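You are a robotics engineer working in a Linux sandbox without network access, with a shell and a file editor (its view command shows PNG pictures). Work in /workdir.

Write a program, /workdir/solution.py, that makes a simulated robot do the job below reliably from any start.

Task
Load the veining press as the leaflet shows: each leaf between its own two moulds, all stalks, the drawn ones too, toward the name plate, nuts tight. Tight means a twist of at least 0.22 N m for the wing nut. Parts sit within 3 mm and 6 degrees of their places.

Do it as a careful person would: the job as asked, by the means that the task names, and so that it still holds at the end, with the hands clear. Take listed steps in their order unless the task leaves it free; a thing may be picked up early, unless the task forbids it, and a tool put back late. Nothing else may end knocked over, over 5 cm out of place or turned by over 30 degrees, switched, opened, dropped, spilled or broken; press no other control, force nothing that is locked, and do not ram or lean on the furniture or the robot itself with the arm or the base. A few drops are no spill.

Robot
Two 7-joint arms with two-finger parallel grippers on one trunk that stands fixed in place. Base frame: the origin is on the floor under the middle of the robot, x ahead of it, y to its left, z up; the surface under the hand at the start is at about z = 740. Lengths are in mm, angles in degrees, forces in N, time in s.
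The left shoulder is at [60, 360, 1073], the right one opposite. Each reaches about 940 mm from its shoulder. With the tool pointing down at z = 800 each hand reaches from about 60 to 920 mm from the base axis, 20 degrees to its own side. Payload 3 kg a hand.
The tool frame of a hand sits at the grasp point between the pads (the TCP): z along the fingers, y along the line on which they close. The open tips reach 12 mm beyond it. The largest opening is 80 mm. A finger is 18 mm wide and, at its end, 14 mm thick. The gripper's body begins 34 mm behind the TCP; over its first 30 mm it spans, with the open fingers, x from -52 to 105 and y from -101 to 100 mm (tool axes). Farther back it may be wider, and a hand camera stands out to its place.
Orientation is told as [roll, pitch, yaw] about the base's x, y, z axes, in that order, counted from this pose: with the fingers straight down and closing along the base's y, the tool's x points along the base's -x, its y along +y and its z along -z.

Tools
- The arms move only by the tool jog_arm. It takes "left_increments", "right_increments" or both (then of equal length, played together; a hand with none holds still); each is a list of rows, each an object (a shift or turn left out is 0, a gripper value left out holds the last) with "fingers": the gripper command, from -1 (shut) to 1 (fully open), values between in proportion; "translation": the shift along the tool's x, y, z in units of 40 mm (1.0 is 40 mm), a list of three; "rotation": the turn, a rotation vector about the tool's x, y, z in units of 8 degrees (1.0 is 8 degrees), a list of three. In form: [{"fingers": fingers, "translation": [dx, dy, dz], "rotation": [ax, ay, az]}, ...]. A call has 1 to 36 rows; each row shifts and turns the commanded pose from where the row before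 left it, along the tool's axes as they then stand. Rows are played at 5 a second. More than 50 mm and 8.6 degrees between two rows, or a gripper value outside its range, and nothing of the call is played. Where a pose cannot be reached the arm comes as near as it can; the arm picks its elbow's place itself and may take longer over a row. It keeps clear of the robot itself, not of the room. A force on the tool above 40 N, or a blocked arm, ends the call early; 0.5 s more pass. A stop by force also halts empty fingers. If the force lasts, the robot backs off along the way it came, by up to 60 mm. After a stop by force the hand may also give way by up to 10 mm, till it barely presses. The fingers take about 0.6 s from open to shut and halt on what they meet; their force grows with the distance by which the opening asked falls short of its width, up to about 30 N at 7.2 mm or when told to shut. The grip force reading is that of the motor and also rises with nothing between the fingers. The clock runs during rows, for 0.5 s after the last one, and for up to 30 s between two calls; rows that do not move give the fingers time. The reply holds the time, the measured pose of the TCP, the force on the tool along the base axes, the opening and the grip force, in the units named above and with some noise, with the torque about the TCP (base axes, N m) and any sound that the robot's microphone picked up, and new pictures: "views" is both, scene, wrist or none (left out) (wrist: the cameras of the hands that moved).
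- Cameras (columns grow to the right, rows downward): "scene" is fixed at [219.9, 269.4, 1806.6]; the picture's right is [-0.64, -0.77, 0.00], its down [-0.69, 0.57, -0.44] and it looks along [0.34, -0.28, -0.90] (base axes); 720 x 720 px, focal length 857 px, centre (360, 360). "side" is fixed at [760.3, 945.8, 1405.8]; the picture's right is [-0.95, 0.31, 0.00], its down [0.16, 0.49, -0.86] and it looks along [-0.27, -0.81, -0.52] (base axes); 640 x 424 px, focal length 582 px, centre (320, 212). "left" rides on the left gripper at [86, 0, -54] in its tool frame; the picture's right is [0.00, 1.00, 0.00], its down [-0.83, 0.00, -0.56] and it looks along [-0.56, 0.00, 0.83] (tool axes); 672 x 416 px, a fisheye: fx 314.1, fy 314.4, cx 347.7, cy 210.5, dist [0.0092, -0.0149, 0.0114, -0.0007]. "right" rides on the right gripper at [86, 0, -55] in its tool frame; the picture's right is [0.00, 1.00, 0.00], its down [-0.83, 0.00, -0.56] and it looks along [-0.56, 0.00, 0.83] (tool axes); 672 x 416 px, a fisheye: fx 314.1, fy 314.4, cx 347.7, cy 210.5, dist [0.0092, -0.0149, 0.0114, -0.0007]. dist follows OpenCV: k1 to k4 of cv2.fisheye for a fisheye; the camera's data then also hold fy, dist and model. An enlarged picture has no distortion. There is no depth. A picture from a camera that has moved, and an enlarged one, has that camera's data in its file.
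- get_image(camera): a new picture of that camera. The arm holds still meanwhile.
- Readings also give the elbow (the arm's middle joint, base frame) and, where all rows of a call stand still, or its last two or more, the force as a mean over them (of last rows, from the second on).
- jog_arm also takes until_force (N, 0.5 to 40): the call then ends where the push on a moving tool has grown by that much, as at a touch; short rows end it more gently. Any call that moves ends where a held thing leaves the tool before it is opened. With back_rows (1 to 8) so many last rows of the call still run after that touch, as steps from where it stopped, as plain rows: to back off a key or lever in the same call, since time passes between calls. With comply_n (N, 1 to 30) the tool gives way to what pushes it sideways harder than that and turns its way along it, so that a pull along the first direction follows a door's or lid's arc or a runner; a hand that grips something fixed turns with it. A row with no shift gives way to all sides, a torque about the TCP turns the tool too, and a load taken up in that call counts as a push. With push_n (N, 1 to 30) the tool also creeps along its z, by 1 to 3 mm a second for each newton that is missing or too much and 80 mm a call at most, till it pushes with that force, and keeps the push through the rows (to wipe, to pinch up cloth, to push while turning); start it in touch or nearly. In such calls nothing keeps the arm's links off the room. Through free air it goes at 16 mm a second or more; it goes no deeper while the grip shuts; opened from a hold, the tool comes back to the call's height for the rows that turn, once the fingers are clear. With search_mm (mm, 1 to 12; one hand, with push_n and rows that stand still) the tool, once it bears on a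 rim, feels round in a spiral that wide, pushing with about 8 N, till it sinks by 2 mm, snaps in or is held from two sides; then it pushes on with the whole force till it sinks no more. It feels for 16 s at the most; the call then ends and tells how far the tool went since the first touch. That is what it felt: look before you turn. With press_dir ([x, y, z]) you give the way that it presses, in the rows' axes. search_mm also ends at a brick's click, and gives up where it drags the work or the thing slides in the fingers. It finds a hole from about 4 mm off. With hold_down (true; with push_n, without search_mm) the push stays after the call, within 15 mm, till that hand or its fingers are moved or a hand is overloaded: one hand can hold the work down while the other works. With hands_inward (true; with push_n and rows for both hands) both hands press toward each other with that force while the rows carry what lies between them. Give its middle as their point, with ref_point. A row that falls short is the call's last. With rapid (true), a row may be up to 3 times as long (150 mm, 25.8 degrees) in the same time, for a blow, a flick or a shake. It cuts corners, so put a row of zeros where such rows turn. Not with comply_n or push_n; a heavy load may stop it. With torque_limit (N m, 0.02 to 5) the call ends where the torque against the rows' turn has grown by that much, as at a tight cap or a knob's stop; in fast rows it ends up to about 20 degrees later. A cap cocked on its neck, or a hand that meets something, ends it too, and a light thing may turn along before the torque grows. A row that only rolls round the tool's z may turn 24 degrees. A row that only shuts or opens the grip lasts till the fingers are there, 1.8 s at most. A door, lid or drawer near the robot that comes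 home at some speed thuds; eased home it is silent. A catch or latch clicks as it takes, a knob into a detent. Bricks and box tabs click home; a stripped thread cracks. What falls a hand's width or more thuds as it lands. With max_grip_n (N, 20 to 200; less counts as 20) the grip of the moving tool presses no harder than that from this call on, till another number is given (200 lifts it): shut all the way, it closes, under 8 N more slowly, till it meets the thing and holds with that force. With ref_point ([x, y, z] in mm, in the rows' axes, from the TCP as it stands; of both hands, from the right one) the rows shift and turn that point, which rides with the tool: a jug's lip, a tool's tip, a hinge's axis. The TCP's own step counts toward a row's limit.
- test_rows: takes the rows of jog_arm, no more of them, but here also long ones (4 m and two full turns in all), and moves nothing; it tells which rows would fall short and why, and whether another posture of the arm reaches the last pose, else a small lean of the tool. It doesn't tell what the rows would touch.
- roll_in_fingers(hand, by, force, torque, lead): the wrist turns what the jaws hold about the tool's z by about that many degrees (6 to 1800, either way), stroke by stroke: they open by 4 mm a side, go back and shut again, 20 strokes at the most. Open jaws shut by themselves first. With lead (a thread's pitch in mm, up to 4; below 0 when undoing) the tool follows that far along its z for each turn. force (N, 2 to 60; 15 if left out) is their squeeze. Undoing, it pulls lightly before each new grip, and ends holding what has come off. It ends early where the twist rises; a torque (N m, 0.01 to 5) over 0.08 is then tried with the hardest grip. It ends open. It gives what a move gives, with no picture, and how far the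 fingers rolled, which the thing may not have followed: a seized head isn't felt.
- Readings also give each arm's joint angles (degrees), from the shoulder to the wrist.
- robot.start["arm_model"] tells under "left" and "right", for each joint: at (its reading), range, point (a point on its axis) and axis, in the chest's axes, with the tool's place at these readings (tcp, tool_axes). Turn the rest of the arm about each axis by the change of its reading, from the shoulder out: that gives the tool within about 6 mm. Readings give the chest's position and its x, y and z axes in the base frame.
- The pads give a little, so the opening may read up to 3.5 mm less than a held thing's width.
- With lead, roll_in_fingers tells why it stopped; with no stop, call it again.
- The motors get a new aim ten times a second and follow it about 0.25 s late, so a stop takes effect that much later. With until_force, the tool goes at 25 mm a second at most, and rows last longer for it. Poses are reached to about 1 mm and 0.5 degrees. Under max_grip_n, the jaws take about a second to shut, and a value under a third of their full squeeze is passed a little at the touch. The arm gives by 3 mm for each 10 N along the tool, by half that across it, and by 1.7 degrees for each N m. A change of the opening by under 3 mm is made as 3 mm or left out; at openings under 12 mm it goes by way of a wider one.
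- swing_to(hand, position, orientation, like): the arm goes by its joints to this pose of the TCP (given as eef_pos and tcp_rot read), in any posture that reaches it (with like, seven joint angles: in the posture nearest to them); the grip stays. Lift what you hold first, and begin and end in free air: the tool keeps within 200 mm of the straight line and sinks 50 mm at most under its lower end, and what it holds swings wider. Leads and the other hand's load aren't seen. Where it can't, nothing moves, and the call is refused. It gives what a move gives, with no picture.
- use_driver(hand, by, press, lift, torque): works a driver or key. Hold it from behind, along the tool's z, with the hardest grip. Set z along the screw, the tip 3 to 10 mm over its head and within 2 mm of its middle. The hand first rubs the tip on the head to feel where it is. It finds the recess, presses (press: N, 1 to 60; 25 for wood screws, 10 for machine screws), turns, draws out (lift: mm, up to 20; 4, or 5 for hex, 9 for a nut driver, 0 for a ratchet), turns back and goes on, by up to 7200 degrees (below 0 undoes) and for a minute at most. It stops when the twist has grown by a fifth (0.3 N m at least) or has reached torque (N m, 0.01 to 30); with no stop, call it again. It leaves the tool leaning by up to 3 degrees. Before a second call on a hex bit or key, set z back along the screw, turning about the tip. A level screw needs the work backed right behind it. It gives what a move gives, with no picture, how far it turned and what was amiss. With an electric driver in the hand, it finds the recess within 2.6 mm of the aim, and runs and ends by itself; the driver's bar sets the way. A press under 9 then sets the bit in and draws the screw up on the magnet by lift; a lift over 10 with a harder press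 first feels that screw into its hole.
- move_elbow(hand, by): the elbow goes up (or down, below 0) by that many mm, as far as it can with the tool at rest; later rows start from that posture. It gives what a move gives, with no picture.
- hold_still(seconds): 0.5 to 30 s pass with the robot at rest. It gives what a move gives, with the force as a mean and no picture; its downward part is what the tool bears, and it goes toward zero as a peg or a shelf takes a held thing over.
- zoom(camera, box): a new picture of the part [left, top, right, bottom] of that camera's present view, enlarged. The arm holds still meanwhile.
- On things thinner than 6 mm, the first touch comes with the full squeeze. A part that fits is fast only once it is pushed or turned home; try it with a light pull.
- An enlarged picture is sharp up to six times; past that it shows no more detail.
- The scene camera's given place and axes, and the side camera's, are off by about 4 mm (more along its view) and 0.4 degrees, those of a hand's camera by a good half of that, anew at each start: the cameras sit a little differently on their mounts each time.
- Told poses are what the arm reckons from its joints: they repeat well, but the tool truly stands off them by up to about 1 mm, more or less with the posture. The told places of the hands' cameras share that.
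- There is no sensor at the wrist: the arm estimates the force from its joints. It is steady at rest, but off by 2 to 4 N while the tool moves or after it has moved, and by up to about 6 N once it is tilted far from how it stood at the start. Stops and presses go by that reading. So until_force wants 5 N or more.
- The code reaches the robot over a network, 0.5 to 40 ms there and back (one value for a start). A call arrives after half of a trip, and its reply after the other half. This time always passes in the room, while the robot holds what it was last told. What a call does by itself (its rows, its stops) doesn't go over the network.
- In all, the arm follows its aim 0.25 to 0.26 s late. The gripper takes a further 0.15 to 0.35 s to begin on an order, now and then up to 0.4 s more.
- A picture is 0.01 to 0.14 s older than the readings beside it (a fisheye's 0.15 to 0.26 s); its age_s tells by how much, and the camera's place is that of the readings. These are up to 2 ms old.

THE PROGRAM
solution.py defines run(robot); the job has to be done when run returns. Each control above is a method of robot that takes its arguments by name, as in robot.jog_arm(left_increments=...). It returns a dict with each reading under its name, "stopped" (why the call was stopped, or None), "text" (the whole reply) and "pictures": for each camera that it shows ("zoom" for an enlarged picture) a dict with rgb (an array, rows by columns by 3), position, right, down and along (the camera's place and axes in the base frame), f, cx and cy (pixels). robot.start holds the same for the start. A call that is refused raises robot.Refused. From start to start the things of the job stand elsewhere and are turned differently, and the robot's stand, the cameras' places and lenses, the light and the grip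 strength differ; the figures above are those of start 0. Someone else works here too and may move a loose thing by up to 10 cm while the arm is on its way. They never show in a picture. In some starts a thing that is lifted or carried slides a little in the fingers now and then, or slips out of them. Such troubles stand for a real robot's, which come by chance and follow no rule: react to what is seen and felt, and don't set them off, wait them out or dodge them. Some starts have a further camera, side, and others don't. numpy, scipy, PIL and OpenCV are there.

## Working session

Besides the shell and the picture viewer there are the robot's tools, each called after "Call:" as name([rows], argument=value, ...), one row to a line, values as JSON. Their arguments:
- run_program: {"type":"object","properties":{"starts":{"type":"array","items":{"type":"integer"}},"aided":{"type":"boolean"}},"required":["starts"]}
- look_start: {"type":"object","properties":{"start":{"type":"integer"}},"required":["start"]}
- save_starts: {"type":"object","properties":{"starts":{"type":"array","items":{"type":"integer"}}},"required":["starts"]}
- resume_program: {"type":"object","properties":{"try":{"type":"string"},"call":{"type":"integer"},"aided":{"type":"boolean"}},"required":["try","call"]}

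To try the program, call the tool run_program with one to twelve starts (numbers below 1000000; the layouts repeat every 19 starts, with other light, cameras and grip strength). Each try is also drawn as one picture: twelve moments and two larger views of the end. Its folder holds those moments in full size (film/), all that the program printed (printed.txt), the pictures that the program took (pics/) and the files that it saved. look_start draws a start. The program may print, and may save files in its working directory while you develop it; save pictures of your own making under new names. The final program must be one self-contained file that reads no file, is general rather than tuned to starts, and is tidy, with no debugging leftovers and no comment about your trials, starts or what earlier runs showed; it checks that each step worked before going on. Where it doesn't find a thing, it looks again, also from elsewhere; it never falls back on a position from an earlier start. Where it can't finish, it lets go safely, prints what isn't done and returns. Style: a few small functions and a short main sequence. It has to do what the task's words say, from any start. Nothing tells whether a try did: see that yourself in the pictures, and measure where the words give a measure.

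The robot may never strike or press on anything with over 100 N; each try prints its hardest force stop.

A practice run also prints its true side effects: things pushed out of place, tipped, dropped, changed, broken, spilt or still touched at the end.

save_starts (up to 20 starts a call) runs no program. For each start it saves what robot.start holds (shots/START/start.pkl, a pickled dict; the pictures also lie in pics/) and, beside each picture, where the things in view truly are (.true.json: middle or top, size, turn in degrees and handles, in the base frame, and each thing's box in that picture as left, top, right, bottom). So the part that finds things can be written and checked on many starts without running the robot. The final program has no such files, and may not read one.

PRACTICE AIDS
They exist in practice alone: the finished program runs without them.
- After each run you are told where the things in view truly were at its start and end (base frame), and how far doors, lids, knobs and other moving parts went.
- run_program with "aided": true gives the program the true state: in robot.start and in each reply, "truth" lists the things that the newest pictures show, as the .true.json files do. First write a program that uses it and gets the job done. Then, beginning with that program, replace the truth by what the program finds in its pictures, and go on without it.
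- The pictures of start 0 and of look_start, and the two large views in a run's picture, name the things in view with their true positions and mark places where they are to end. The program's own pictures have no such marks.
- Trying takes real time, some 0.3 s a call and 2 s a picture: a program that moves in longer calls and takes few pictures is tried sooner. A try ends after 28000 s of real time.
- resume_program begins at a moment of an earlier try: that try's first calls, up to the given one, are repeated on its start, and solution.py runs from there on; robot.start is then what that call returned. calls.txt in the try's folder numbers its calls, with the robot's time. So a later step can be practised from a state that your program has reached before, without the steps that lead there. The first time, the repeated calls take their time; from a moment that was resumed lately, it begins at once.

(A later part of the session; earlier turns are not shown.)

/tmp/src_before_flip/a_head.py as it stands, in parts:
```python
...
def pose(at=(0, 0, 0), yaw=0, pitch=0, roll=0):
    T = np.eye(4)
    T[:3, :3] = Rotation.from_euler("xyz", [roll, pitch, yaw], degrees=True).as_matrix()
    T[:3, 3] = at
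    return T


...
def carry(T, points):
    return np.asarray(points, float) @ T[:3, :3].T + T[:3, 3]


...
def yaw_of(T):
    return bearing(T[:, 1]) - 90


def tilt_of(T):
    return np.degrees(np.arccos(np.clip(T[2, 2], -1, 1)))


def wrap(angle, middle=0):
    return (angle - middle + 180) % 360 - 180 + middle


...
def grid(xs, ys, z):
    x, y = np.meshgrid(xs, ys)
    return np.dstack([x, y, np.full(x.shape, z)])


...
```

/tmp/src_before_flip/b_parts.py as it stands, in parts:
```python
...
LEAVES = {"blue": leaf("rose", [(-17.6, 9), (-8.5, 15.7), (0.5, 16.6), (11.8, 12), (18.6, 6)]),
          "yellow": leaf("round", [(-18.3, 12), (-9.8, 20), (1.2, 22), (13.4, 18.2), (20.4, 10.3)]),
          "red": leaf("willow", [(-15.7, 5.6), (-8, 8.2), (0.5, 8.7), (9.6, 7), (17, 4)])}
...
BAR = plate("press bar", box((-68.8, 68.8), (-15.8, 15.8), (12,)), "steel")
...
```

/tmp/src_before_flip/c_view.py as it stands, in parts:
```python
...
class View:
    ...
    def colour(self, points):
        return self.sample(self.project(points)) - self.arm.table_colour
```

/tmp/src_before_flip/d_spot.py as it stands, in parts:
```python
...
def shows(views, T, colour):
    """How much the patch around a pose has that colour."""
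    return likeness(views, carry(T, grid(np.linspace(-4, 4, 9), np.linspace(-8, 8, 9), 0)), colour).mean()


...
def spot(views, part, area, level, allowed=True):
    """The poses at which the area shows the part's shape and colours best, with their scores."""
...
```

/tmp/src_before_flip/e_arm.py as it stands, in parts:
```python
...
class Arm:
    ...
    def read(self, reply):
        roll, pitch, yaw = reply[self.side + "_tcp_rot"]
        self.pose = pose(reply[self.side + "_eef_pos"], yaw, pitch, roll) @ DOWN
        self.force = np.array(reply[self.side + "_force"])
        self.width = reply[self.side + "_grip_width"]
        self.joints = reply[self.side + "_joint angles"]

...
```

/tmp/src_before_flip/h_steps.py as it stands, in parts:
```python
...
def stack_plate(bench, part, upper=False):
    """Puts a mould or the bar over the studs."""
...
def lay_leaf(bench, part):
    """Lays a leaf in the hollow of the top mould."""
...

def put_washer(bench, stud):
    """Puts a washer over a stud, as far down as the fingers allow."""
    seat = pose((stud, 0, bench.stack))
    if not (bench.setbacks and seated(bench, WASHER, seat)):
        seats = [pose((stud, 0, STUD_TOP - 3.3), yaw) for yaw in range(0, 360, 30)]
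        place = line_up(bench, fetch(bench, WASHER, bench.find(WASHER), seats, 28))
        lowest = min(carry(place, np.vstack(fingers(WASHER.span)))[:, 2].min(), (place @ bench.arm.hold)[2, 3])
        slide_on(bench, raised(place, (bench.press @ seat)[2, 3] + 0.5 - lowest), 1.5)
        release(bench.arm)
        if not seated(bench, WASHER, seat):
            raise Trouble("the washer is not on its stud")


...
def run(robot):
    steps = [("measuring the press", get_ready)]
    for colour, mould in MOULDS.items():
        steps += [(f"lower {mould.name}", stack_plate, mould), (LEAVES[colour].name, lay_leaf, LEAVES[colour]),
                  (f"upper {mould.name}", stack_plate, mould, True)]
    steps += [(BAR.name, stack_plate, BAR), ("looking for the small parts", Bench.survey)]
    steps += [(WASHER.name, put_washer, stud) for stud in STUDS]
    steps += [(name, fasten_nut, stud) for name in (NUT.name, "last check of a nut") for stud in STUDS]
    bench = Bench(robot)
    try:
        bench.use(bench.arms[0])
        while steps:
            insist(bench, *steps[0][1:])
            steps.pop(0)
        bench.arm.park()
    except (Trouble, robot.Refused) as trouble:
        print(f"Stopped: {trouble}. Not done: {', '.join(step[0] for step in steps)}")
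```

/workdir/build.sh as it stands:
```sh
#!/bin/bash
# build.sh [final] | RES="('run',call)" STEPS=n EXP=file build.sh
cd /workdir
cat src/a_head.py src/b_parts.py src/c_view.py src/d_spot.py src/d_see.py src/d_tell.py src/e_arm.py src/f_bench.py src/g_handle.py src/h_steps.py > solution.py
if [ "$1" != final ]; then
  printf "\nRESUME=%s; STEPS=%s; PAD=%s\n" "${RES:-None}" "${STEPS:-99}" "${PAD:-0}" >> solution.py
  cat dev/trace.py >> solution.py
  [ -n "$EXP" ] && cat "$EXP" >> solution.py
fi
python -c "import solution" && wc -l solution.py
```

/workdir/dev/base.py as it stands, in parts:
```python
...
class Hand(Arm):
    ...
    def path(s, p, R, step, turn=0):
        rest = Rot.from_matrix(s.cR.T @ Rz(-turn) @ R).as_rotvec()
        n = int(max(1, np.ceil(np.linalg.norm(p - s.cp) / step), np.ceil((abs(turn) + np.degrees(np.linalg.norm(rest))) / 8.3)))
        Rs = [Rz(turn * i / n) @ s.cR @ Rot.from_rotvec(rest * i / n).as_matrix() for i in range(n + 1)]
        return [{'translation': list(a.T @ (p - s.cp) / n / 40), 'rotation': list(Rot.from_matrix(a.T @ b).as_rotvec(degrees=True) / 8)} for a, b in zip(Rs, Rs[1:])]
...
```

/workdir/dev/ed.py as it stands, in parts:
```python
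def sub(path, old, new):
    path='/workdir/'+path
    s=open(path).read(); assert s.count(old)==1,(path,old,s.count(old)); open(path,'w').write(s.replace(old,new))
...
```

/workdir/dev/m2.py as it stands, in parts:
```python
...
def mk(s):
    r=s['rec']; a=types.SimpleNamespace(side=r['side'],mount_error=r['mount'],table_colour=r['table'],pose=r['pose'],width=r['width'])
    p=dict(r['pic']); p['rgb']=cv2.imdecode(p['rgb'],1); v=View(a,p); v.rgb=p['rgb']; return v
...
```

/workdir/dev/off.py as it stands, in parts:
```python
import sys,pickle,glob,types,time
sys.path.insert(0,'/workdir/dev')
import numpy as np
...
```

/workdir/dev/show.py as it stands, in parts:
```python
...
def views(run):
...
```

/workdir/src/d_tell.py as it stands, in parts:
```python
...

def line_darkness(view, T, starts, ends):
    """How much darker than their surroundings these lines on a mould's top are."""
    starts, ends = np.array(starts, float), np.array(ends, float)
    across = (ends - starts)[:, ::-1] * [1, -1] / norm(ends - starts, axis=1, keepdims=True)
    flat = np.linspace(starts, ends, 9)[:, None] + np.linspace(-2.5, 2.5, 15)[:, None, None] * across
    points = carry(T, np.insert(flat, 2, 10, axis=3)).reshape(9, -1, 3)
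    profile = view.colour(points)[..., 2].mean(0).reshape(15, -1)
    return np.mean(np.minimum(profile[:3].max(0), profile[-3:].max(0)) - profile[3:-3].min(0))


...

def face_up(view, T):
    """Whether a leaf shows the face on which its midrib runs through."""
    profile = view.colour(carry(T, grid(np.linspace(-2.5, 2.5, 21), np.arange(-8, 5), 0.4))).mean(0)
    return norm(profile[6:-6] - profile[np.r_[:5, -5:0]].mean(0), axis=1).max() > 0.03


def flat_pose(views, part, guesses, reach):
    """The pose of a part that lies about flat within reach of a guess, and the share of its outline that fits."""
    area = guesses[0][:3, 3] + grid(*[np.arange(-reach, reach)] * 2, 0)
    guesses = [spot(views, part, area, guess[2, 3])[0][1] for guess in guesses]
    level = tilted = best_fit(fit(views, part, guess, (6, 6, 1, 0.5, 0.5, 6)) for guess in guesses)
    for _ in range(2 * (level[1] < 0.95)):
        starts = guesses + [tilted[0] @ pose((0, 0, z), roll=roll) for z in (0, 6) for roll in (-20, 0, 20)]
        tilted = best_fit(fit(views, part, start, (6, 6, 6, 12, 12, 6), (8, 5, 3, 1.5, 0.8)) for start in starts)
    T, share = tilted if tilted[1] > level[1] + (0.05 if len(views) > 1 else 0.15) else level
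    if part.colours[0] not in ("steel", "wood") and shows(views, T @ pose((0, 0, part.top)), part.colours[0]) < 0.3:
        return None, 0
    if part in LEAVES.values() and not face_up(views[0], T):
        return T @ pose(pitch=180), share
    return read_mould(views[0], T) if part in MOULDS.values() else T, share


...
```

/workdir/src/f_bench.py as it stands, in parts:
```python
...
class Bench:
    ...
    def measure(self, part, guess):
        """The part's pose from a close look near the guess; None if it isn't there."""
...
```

```bash
cd /workdir/dev && cat ed.py && cat > /tmp/e.py <<'EOF'
import sys; sys.path.insert(0,'/workdir/dev')
from ed import *
s=open('/workdir/src/d_tell.py').read()
a=s.index('def line_darkness'); b=s.index('def face_up')
s=s[:a]+'''def dip(profile):
    """How far the middle of a profile lies below its two ends."""
    return np.mean(np.minimum(profile[:3].max(0), profile[-3:].max(0)) - profile[3:-3].min(0))


def vein_darkness(view, T, spread):
    """How dark the floor of a lower mould is where side veins of that spread would run."""
    roots = np.repeat([(0, y, 8) for y in (-15.7, -8.6, -1.7, 5.2)], 2, axis=0)
    veins = np.tile([(-spread, 8, 0), (spread, 8, 0)], (4, 1))
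    across = np.linspace(-2.5, 2.5, 15)[:, None, None] * np.cross(veins, (0, 0, 1)) / norm(veins[0])
    points = np.linspace(roots + 0.3 * veins + across, roots + 0.85 * veins + across, 9).reshape(9, -1, 3)
    return dip(view.colour(carry(T, points))[..., 2].mean(0).reshape(15, -1))


def stalk_ink(view, T):
    """How much darker and greyer a mould is where its stalk would be drawn."""
    profile = view.colour(carry(T, grid(np.linspace(-3.5, 3.5, 21), np.linspace(-27, -23.5, 8), 10))).mean(0)
    return dip(norm(profile[:, :2], axis=1) + profile[:, 2])


def is_upper(view, T):
    """Only the upper moulds have the stalk drawn."""
    return stalk_ink(view, T) > 0.35


def read_mould(view, T):
    """The mould's pose with its stalk toward -y, or face down if it is blank; None if the drawing doesn't tell."""
    ways = [T, T @ pose(yaw=180)]
    if any(is_upper(view, way) for way in ways):
        marks = [stalk_ink(view, way) for way in ways]
    else:
        marks = [max(vein_darkness(view, way, spread) for spread in range(5, 19)) for way in ways]
    if max(marks) < 0.015:
        return T @ pose((0, 0, 10), roll=180)
    return ways[np.argmax(marks)] if abs(marks[0] - marks[1]) > 0.03 else None


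'''+s[b:]
open('/workdir/src/d_tell.py','w').write(s)
sub('src/d_tell.py','''    guesses = [spot(views, part, area, guess[2, 3])[0][1] for guess in guesses]
''','''    guesses = [spot(views, part, area, guess[2, 3])[0][1] for guess in guesses] + guesses * (part is BAR)
''')
sub('src/h_steps.py','''def put_washer(bench''','''def cover_leaf(bench, mould, part):
    """Puts the upper mould on. After a setback it first sees to the leaf, unless that mould already hides it."""
    if bench.setbacks:
        seat = bench.press @ pose((0, 0, bench.stack))
        T = bench.measure(mould, seat)
        if T is None or T[2, 3] < seat[2, 3] - 4:
            bench.topmost = mould
            lay_leaf(bench, part)
    stack_plate(bench, mould, upper=True)


def put_washer(bench''')
sub('src/h_steps.py','(f"upper {mould.name}", stack_plate, mould, True)','(f"upper {mould.name}", cover_leaf, mould, LEAVES[colour])')
EOF
python /tmp/e.py; cat > m5.py <<'EOF'
from m2 import *
import re
n=0
for s in S:
    v=mk(s); T=s['T']
    if shows([v],T@pose((0,0,10)),s['name'].split()[0])<.3: continue
    r=read_mould(v,T); m=re.search(r'y(-?[\d.]+) t([\d.]+)',s['res'])
    if r is None or not m or abs(wrap(yaw_of(r)-float(m[1])))>10: print(s['run'],s['i'],s['res'],None if r is None else (round(yaw_of(r)),round(tilt_of(r)),is_upper(v,r)))
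    else: n+=1
print(n)
from show import views
V=views('061_start137')
print(flat_pose([V[218],V[219]],BAR,[pose((718,250,740),-110)],109))
EOF
python m5.py
```

```text
def sub(path, old, new):
    path='/workdir/'+path
    s=open(path).read(); assert s.count(old)==1,(path,old,s.count(old)); open(path,'w').write(s.replace(old,new))
def between(path, a, b, new):
    path='/workdir/'+path
    s=open(path).read(); i=s.index(a); j=s.index(b,i) if b else len(s); open(path,'w').write(s[:i]+new+s[j:])
039_start102 21 [ 682.9 -131.7  740.5] y-254.9 t0.0 (-75, 0, np.True_)
039_start102 22 [605.  352.8 740.7] y-262.4 t0.1 (-82, 0, np.False_)
039_start102 34 [ 683.  -131.8  740.4] y-254.9 t0.0 (-75, 0, np.True_)
039_start102 47 [495.4 -55.9 740. ] y73.9 t0.4 (-106, 0, np.True_)
039_start102 60 [495.2 -56.  739.8] y74.0 t0.4 (-106, 0, np.True_)
039_start102 66 [ 590.8 -118.4  740.3] y88.0 t0.1 (-92, 0, np.True_)
039_start102 67 [490.9 367.6 740.8] y-262.4 t0.0 (-82, 0, np.False_)
039_start102 79 [ 590.8 -118.5  740.5] y88.0 t0.1 (-92, 0, np.True_)
040_start103 21 [576.4 391.1 741.1] y68.8 t0.2 (-111, 0, np.False_)
040_start103 33 [ 693.6 -151.   741.2] y-263.1 t0.1 (-83, 0, np.True_)
040_start103 39 [437.1 -57.  740.9] y-252.2 t0.2 (-72, 0, np.True_)
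040_start103 40 [685.9 390.4 740.9] y-263.2 t0.0 (-83, 0, np.False_)
040_start103 52 [437.2 -56.8 740.6] y-252.2 t0.2 (-72, 0, np.True_)
040_start103 70 [ 590.6 -126.6  741.1] y-255.7 t0.1 (-76, 0, np.True_)
040_start105 19 [624.8 442.8 741. ] y-248.3 t0.1 (-68, 0, np.False_)
040_start105 31 [736.8 -51.9 740.9] y-263.1 t0.1 (-83, 0, np.True_)
040_start105 40 [538.7  -7.7 740.4] y-239.4 t0.1 (-59, 0, np.True_)
040_start105 41 [749.2 434.5 740.8] y86.2 t0.0 (-94, 0, np.False_)
040_start105 92 [538.7  -7.6 740.6] y-239.5 t0.2 (-59, 0, np.True_)
041_start105 19 [624.7 442.9 740.5] y-248.4 t0.1 (-68, 0, np.False_)
041_start105 31 [736.9 -51.6 740.3] y-263.2 t0.1 (-83, 0, np.True_)
041_start105 37 [538.1  -7.9 740.6] y-239.5 t0.1 (-60, 0, np.True_)
041_start105 38 [749.1 434.7 740.6] y86.0 t0.0 (-94, 0, np.False_)
041_start105 50 [538.8  -7.6 740.2] y-239.6 t0.1 (-60, 0, np.True_)
041_start105 68 [648.2 -36.1 740.7] y-264.7 t0.1 (-85, 0, np.True_)
041_start109 21 [583.8 267.1 741.1] y82.7 t0.2 (-97, 0, np.False_)
041_start109 33 [ 669.3 -164.5  740.3] y85.6 t0.0 (-94, 0, np.True_)
041_start109 39 [ 462.7 -194.6  740.4] y-255.8 t0.1 (-76, 0, np.True_)
041_start109 40 [681.7 250.2 741. ] y-268.3 t0.1 (-88, 0, np.False_)
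041_start109 52 [ 463.  -194.7  740.3] y-255.8 t0.1 (-76, 0, np.True_)
041_start109 58 [ 562.9 -233.4  740.3] y88.9 t0.0 (-91, 0, np.True_)
041_start109 59 [419.1 250.1 740.5] y-238.7 t0.4 (-59, 0, np.False_)
041_start109 67 [419.5 250.1 740.6] y-238.8 t0.4 (-59, 0, np.False_)
041_start109 75 [ 563.1 -233.4  740.4] y88.9 t0.0 (-91, 0, np.True_)
041_start109 76 [419.5 250.1 740.4] y-238.7 t0.4 (-59, 0, np.False_)
041_start109 88 [ 563.1 -233.5  740.4] y88.9 t0.0 (-91, 0, np.True_)
041_start110 21 [569.5 209.6 741. ] y79.9 t0.1 (-100, 0, np.False_)
041_start110 33 [ 681.1 -188.9  739.7] y89.9 t0.0 (-90, 0, np.True_)
041_start110 39 [ 484.6 -159.9  739.7] y-264.1 t0.2 (-84, 0, np.True_)
041_start110 40 [681.7 332.2 741.1] y90.0 t0.1 (-90, 0, np.False_)
041_start110 52 [ 484.5 -160.   739.8] y-264.1 t0.2 (-84, 0, np.True_)
041_start110 58 [429.2 319.2 741. ] y81.0 t0.0 (-99, 0, np.False_)
041_start110 70 [ 597.7 -128.   739.8] y83.5 t0.1 (-97, 0, np.True_)
043_start104 19 [636.4 402.2 740.4] y-257.7 t0.0 (-78, 0, np.False_)
043_start104 37 [524.1 -11.5 740.2] y-264.6 t0.3 (-85, 0, np.True_)
043_start104 38 [727.3 359.5 740.5] y85.7 t0.0 (-94, 0, np.False_)
043_start104 50 [526.  -10.2 740. ] y-264.4 t0.3 (-84, 0, np.True_)
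043_start104 56 [520.5 368.7 740.6] y65.2 t0.1 (-115, 0, np.False_)
043_start104 68 [624.  -58.3 740.4] y-259.2 t0.2 (-79, 0, np.True_)
043_start106 21 [568.  344.8 741. ] y-262.8 t0.1 (-83, 0, np.False_)
043_start106 33 [ 691.7 -152.   740.9] y-262.7 t0.1 (-83, 0, np.True_)
043_start106 39 [ 462.2 -116.2  740.6] y61.5 t0.2 (-119, 0, np.True_)
043_start106 40 [667.2 356.5 740.9] y88.6 t0.0 (-91, 0, np.False_)
043_start106 52 [ 462.1 -116.1  740.5] y61.5 t0.3 (-119, 0, np.True_)
043_start106 58 [469.9 270.7 740.9] y-262.5 t0.0 (-83, 0, np.False_)
043_start106 70 [579.4 -27.7 740.3] y77.9 t0.4 (-102, 0, np.True_)
043_start107 19 [632.9 483.7 740.9] y-258.2 t0.1 (-78, 0, np.False_)
043_start107 31 [734.3  -4.6 740.7] y82.8 t0.1 (-97, 0, np.True_)
043_start107 37 [440.3  12.1 740.7] y-255.7 t0.4 (-76, 0, np.True_)
043_start107 38 [729.7 431.  740.9] y-259.8 t0.0 (-80, 0, np.False_)
043_start107 58 [440.6  12.3 740.1] y-255.5 t0.3 (-76, 0, np.True_)
043_start107 64 [525.8 440.6 740.8] y71.6 t0.1 (-108, 0, np.False_)
043_start107 76 [573.2 -33.7 741.1] y-252.8 t0.2 (-73, 0, np.True_)
043_start112 21 [650.3 304.9 740.7] y79.5 t0.1 (-101, 0, np.False_)
043_start112 30 [597.7 334.1 740.7] y79.6 t0.1 (-100, 0, np.False_)
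043_start112 42 [ 734.7 -173.3  741.2] y75.0 t0.1 (-105, 0, np.True_)
043_start112 48 [735.7 317.3 740.7] y-269.4 t0.0 (-89, 0, np.False_)
043_start112 69 [ 546.4 -152.   740.8] y86.4 t0.2 (-94, 0, np.True_)
043_start112 75 [419.8 267.  740.5] y-247.8 t0.1 (-68, 0, np.False_)
043_start112 87 [ 636.9 -153.6  740.9] y82.2 t0.1 (-98, 0, np.True_)
050_start95 21 [615.8 182.6 740.8] y89.1 t0.0 (-91, 0, np.False_)
050_start95 31 [657.  238.8 740.9] y89.4 t0.2 (-91, 0, np.False_)
050_start95 41 [656.9 238.8 741. ] y89.4 t0.2 (-91, 0, np.False_)
050_start95 51 [657.1 239.  741.1] y89.4 t0.2 (-91, 0, np.False_)
050_start95 52 [638.6 239.2 740.9] y89.3 t0.1 (-91, 0, np.False_)
050_start95 62 [606.8 152.6 740.4] y-230.5 t0.4 (-51, 0, np.False_)
050_start95 87 [ 717.3 -239.   740.8] y87.5 t0.0 (-92, 0, np.True_)
050_start95 97 [ 700.7 -176.3  740.7] y89.4 t0.1 (-91, 0, np.True_)
050_start95 131 [ 700.5 -176.1  740.7] y89.4 t0.1 (-91, 0, np.True_)
050_start95 141 [ 700.9 -175.9  740.6] y89.4 t0.1 (-91, 0, np.True_)
059_start137 28 None (-15, 159, np.False_)
059_start137 41 None (-15, 157, np.False_)
059_start137 54 None (-15, 159, np.False_)
059_start137 67 None (-15, 159, np.False_)
059_start137 80 None (-15, 159, np.False_)
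059_start137 93 None (-15, 159, np.False_)
059_start137 119 None (-15, 159, np.False_)
061_start144 30 None (-145, 5, np.False_)
061_start144 187 None (-109, 8, np.False_)
061_start144 200 None (-109, 8, np.False_)
061_start144 239 None (-109, 8, np.False_)
061_start144 265 None (-109, 8, np.False_)
185
(array([[ -0.32,   0.95,  -0.  , 716.25],
       [ -0.95,  -0.32,  -0.  , 248.87],
       [ -0.  ,   0.  ,   1.  , 741.23],
       [  0.  ,   0.  ,   0.  ,   1.  ]]), np.float64(0.9454545454545454))
```

```bash
cd /workdir && grep -n -A14 "def find" runs/050_start95/solution.py | head -20; ./build.sh final; awk 'length>120' solution.py | wc -l
```

```text
752:    def find(self, part, seat=None, accept=lambda view, T: T):
753-        """The measured pose of an accepted part. After a setback it may also lie askew over its seat."""
754-        astray = [self.press @ seat] if self.setbacks and seat is not None else []
755-        for guess in astray + self.candidates(part):
756-            T, view = self.measure(part, guess)
757-            if T is not None and T[2, 3] > guess[2, 3] - (4 if guess[2, 3] > TABLE + 17 else 25):
758-                if (T := accept(view, T)) is not None:
759-                    return T
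760-        raise Trouble(f"no {part.name} was found")
761-
762-    def measure_press(self, tool):
763-        """Looks at the press from both sides, past what the hand holds, with the tool turned as given."""
764-        arm, model = self.arm, loaded_base(self.stack)
765-        for _ in range(3):
766-            above, views = raised(self.press, 20), []
1339 solution.py
0
```

Call:
run_program(starts=[200,201,202,203])

```text
start 200: the program ran to its end; ended at 1547 s after 1078 calls; force stops 0; side effects: none; picture: runs/062_start200/film.png
truly, at the start (base frame, mm): veining press base middle [518.0, 235.0, 789.0], turned -29.0 degrees; blue lower mould middle [625.0, 443.0, 745.0], turned -69.0 degrees; wired rose leaf middle [702.0, 157.0, 755.0], turned -100.0 degrees; blue upper mould middle [738.0, -52.0, 745.0], turned -83.0 degrees; yellow lower mould middle [749.0, 435.0, 745.0], turned -94.0 degrees; wired round leaf middle [729.0, 303.0, 755.0], turned -100.0 degrees; yellow upper mould middle [539.0, -8.0, 745.0], turned -60.0 degrees; red lower mould middle [439.0, 411.0, 745.0], turned 120.0 degrees; wired willow leaf middle [715.0, 230.0, 755.0], turned -100.0 degrees; red upper mould middle [649.0, -36.0, 745.0], turned -85.0 degrees; press bar middle [815.0, 195.0, 746.0], turned -90.0 degrees; washer middle [816.0, 416.0, 757.0], turned -90.0 degrees; washer middle [816.0, 16.0, 757.0], turned -90.0 degrees; wing nut middle [816.0, 355.0, 759.0], turned -90.0 degrees; wing nut middle [816.0, -45.0, 759.0], turned -90.0 degrees; red rose pick middle [727.0, -327.0, 769.0], turned -90.0 degrees
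truly, at the end (base frame, mm): veining press base middle [517.0, 235.0, 789.0], turned -29.0 degrees; blue lower mould middle [517.0, 235.0, 763.0], turned -29.0 degrees; wired rose leaf middle [508.0, 218.0, 766.0], turned -29.0 degrees; blue upper mould middle [517.0, 235.0, 773.0], turned -30.0 degrees; yellow lower mould middle [516.0, 236.0, 783.0], turned -29.0 degrees; wired round leaf middle [507.0, 218.0, 786.0], turned -29.0 degrees; yellow upper mould middle [517.0, 236.0, 793.0], turned -29.0 degrees; red lower mould middle [517.0, 235.0, 802.0], turned -29.0 degrees; wired willow leaf middle [507.0, 218.0, 805.0], turned -29.0 degrees; red upper mould middle [517.0, 235.0, 812.0], turned -29.0 degrees; press bar middle [517.0, 235.0, 823.0], turned -29.0 degrees; washer middle [471.0, 260.0, 830.0], turned -126.0 degrees; washer middle [562.0, 210.0, 830.0], turned -134.0 degrees; wing nut middle [471.0, 261.0, 842.0], turned -147.0 degrees; wing nut middle [562.0, 210.0, 842.0], turned 39.0 degrees; wreath arc middle [555.0, -445.0, 751.0], turned 0.0 degrees
Setback: the left arm was stopped: stopped in row 4 (left hand): the held thing left the tool; the commanded pose is now the measured one

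start 201: the program ran to its end; ended at 1537 s after 1044 calls; force stops 0; side effects: none; picture: runs/062_start201/film.png
truly, at the start (base frame, mm): veining press base middle [382.0, 96.0, 789.0], turned -168.0 degrees; blue lower mould middle [568.0, 345.0, 745.0], turned -83.0 degrees; wired rose leaf middle [681.0, 11.0, 755.0], turned -89.0 degrees; blue upper mould middle [692.0, -152.0, 745.0], turned -82.0 degrees; yellow lower mould middle [667.0, 357.0, 745.0], turned -91.0 degrees; wired round leaf middle [677.0, 159.0, 755.0], turned -89.0 degrees; yellow upper mould middle [462.0, -116.0, 745.0], turned -118.0 degrees; red lower mould middle [470.0, 271.0, 745.0], turned -82.0 degrees; wired willow leaf middle [679.0, 85.0, 755.0], turned -89.0 degrees; red upper mould middle [579.0, -28.0, 745.0], turned -102.0 degrees; press bar middle [760.0, 53.0, 746.0], turned -86.0 degrees; washer middle [746.0, 394.0, 757.0], turned -91.0 degrees; washer middle [766.0, -84.0, 757.0], turned -90.0 degrees; wing nut middle [745.0, 333.0, 759.0], turned -91.0 degrees; wing nut middle [766.0, -145.0, 759.0], turned -90.0 degrees; cork block middle [697.0, 86.0, 747.0], turned -89.0 degrees
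truly, at the end (base frame, mm): veining press base middle [382.0, 96.0, 789.0], turned -168.0 degrees; blue lower mould middle [382.0, 96.0, 763.0], turned -168.0 degrees; wired rose leaf middle [378.0, 115.0, 766.0], turned -168.0 degrees; blue upper mould middle [382.0, 96.0, 773.0], turned -168.0 degrees; yellow lower mould middle [381.0, 95.0, 783.0], turned -168.0 degrees; wired round leaf middle [377.0, 114.0, 786.0], turned -168.0 degrees; yellow upper mould middle [382.0, 95.0, 793.0], turned -168.0 degrees; red lower mould middle [382.0, 96.0, 802.0], turned -168.0 degrees; wired willow leaf middle [378.0, 114.0, 805.0], turned -169.0 degrees; red upper mould middle [382.0, 96.0, 812.0], turned -168.0 degrees; press bar middle [382.0, 95.0, 823.0], turned -168.0 degrees; washer middle [433.0, 107.0, 830.0], turned -153.0 degrees; washer middle [331.0, 85.0, 830.0], turned 0.0 degrees; wing nut middle [433.0, 106.0, 842.0], turned -169.0 degrees; wing nut middle [331.0, 85.0, 842.0], turned 39.0 degrees; wreath arc middle [505.0, -545.0, 751.0], turned 0.0 degrees
Setback: the fingers are blocked

start 202: the program ran to its end; ended at 1838 s after 1235 calls; force stops 0; side effects: none; picture: runs/062_start202/film.png
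truly, at the start (base frame, mm): veining press base middle [521.0, 222.0, 789.0], turned 156.0 degrees; blue lower mould middle [633.0, 483.0, 745.0], turned -78.0 degrees; wired rose leaf middle [681.0, 163.0, 755.0], turned -104.0 degrees; blue upper mould middle [734.0, -5.0, 745.0], turned -97.0 degrees; yellow lower mould middle [730.0, 431.0, 745.0], turned -80.0 degrees; wired round leaf middle [717.0, 307.0, 755.0], turned -104.0 degrees; yellow upper mould middle [440.0, 12.0, 745.0], turned -75.0 degrees; red lower mould middle [526.0, 440.0, 745.0], turned -108.0 degrees; wired willow leaf middle [699.0, 235.0, 755.0], turned -104.0 degrees; red upper mould middle [573.0, -34.0, 745.0], turned -73.0 degrees; press bar middle [810.0, 232.0, 746.0], turned -93.0 degrees; washer middle [816.0, 466.0, 757.0], turned -90.0 degrees; washer middle [816.0, 66.0, 757.0], turned -90.0 degrees; wing nut middle [816.0, 405.0, 759.0], turned -90.0 degrees; wing nut middle [816.0, 5.0, 759.0], turned -90.0 degrees; red rose pick middle [727.0, -277.0, 769.0], turned -90.0 degrees
truly, at the end (base frame, mm): veining press base middle [521.0, 223.0, 789.0], turned 156.0 degrees; blue lower mould middle [521.0, 223.0, 763.0], turned 156.0 degrees; wired rose leaf middle [529.0, 240.0, 766.0], turned 156.0 degrees; blue upper mould middle [521.0, 223.0, 773.0], turned 156.0 degrees; yellow lower mould middle [520.0, 222.0, 783.0], turned 156.0 degrees; wired round leaf middle [528.0, 241.0, 786.0], turned 155.0 degrees; yellow upper mould middle [521.0, 223.0, 793.0], turned 156.0 degrees; red lower mould middle [521.0, 222.0, 802.0], turned 156.0 degrees; wired willow leaf middle [529.0, 239.0, 805.0], turned 157.0 degrees; red upper mould middle [521.0, 222.0, 812.0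], turned 156.0 degrees; press bar middle [520.0, 223.0, 823.0], turned -24.0 degrees; washer middle [474.0, 244.0, 830.0], turned -125.0 degrees; washer middle [569.0, 202.0, 830.0], turned -128.0 degrees; wing nut middle [568.0, 201.0, 842.0], turned -144.0 degrees; wing nut middle [473.0, 244.0, 842.0], turned 36.0 degrees; wreath arc middle [555.0, -395.0, 751.0], turned 0.0 degrees
Setback: the yellow mould has been moved
Setback: the left arm was stopped: stopped in row 5 (left hand): the held thing left the tool; the commanded pose is now the measured one
Setback: the left arm was stopped: stopped in row 8 (left hand): the held thing left the tool; the commanded pose is now the measured one

start 203: the program ran to its end; ended at 1889 s after 1319 calls; force stops 0; side effects: none; picture: runs/062_start203/film.png
truly, at the start (base frame, mm): veining press base middle [575.0, 67.0, 789.0], turned 67.0 degrees; blue lower mould middle [661.0, 300.0, 745.0], turned -121.0 degrees; wired rose leaf middle [716.0, -19.0, 755.0], turned -105.0 degrees; blue upper mould middle [776.0, -159.0, 745.0], turned -92.0 degrees; yellow lower mould middle [780.0, 347.0, 745.0], turned -91.0 degrees; wired round leaf middle [754.0, 124.0, 755.0], turned -105.0 degrees; yellow upper mould middle [586.0, -149.0, 745.0], turned -74.0 degrees; red lower mould middle [548.0, 293.0, 745.0], turned -83.0 degrees; wired willow leaf middle [735.0, 52.0, 755.0], turned -105.0 degrees; red upper mould middle [699.0, -148.0, 745.0], turned -88.0 degrees; press bar middle [857.0, 80.0, 746.0], turned -87.0 degrees; washer middle [856.0, 373.0, 757.0], turned -84.0 degrees; washer middle [860.0, -152.0, 757.0], turned -98.0 degrees; wing nut middle [863.0, 312.0, 759.0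], turned -84.0 degrees; wing nut middle [852.0, -213.0, 759.0], turned -98.0 degrees; cork block middle [753.0, 48.0, 747.0], turned -105.0 degrees
truly, at the end (base frame, mm): veining press base middle [575.0, 68.0, 789.0], turned 68.0 degrees; blue lower mould middle [576.0, 67.0, 763.0], turned 68.0 degrees; wired rose leaf middle [594.0, 59.0, 766.0], turned 68.0 degrees; blue upper mould middle [575.0, 68.0, 773.0], turned 67.0 degrees; yellow lower mould middle [575.0, 67.0, 783.0], turned 67.0 degrees; wired round leaf middle [594.0, 58.0, 786.0], turned 67.0 degrees; yellow upper mould middle [575.0, 67.0, 793.0], turned 67.0 degrees; red lower mould middle [575.0, 68.0, 802.0], turned 68.0 degrees; wired willow leaf middle [593.0, 60.0, 805.0], turned 68.0 degrees; red upper mould middle [575.0, 68.0, 812.0], turned 68.0 degrees; press bar middle [575.0, 68.0, 823.0], turned 68.0 degrees; washer middle [556.0, 20.0, 830.0], turned -141.0 degrees; washer middle [595.0, 116.0, 830.0], turned -35.0 degrees; wing nut middle [595.0, 116.0, 842.0], turned -174.0 degrees; wing nut middle [555.0, 20.0, 842.0], turned 0.0 degrees; wreath arc middle [605.0, -545.0, 751.0], turned 0.0 degrees
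Setback: the left arm was stopped: stopped in row 6 (left hand): the held thing left the tool; the commanded pose is now the measured one
```

View /workdir/runs/062_start201/film.png

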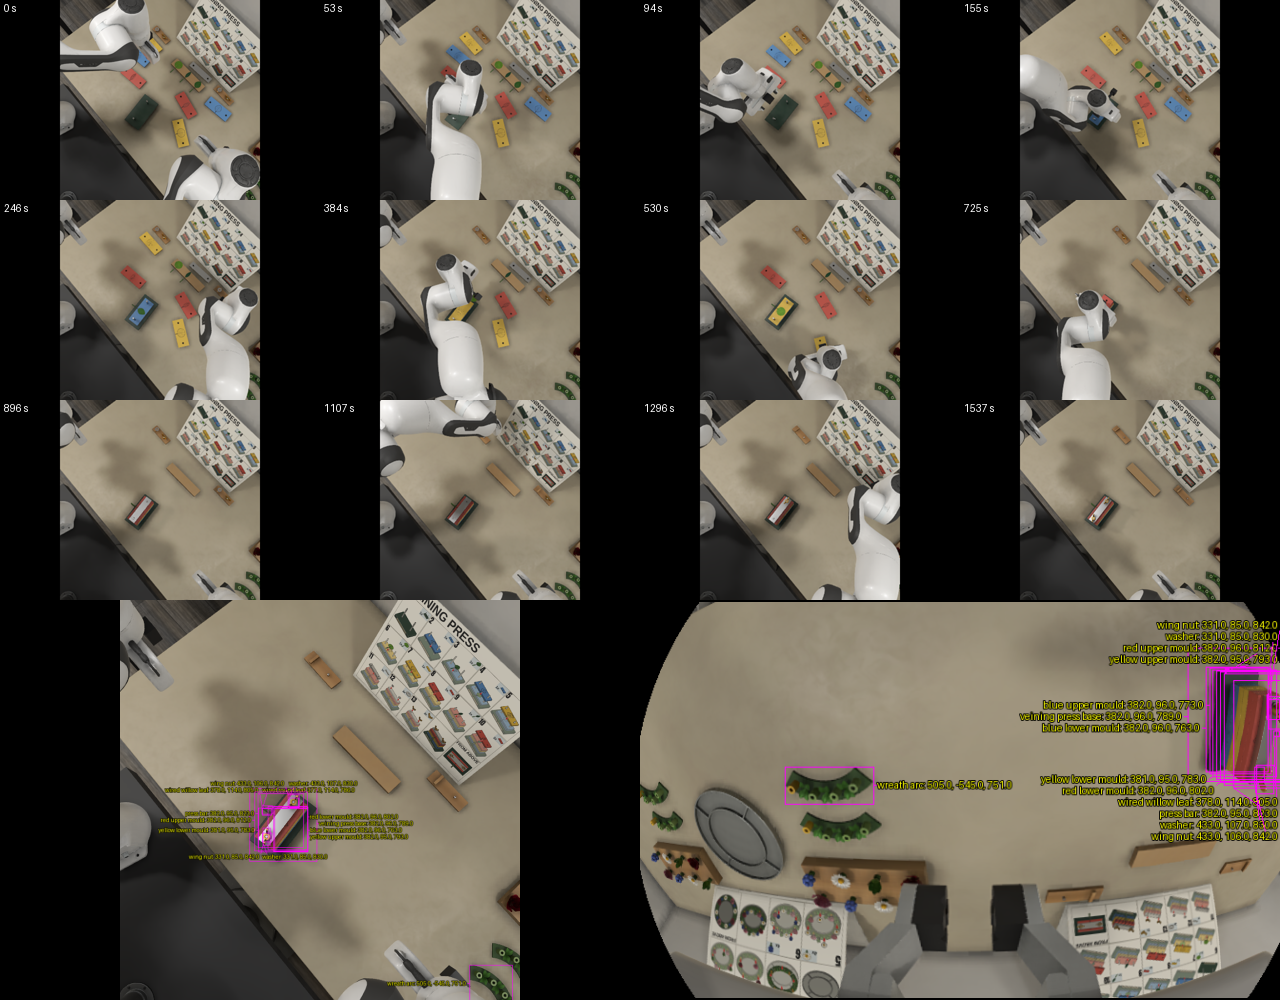

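```bash
cd /workdir; ls runs/062_start201 runs/062_start201/pics | head -20; ls runs/062_start201/pics | wc -l; sed -n 100,104p runs/062_start201/calls.txt | cut -c1-300
```

```text
runs/062_start201:
calls.txt
film
film.png
pics
printed.txt
solution.py

runs/062_start201/pics:
000_left.json
000_left.png
000_right.json
000_right.png
000_scene.json
000_scene.png
000_side.json
000_side.png
007_zoom.json
007_zoom.png
010_zoom.json
322
100 124.7 s jog_arm
101 127.0 s jog_arm
102 128.3 s jog_arm
103 129.8 s jog_arm
104 131.7 s jog_arm
```

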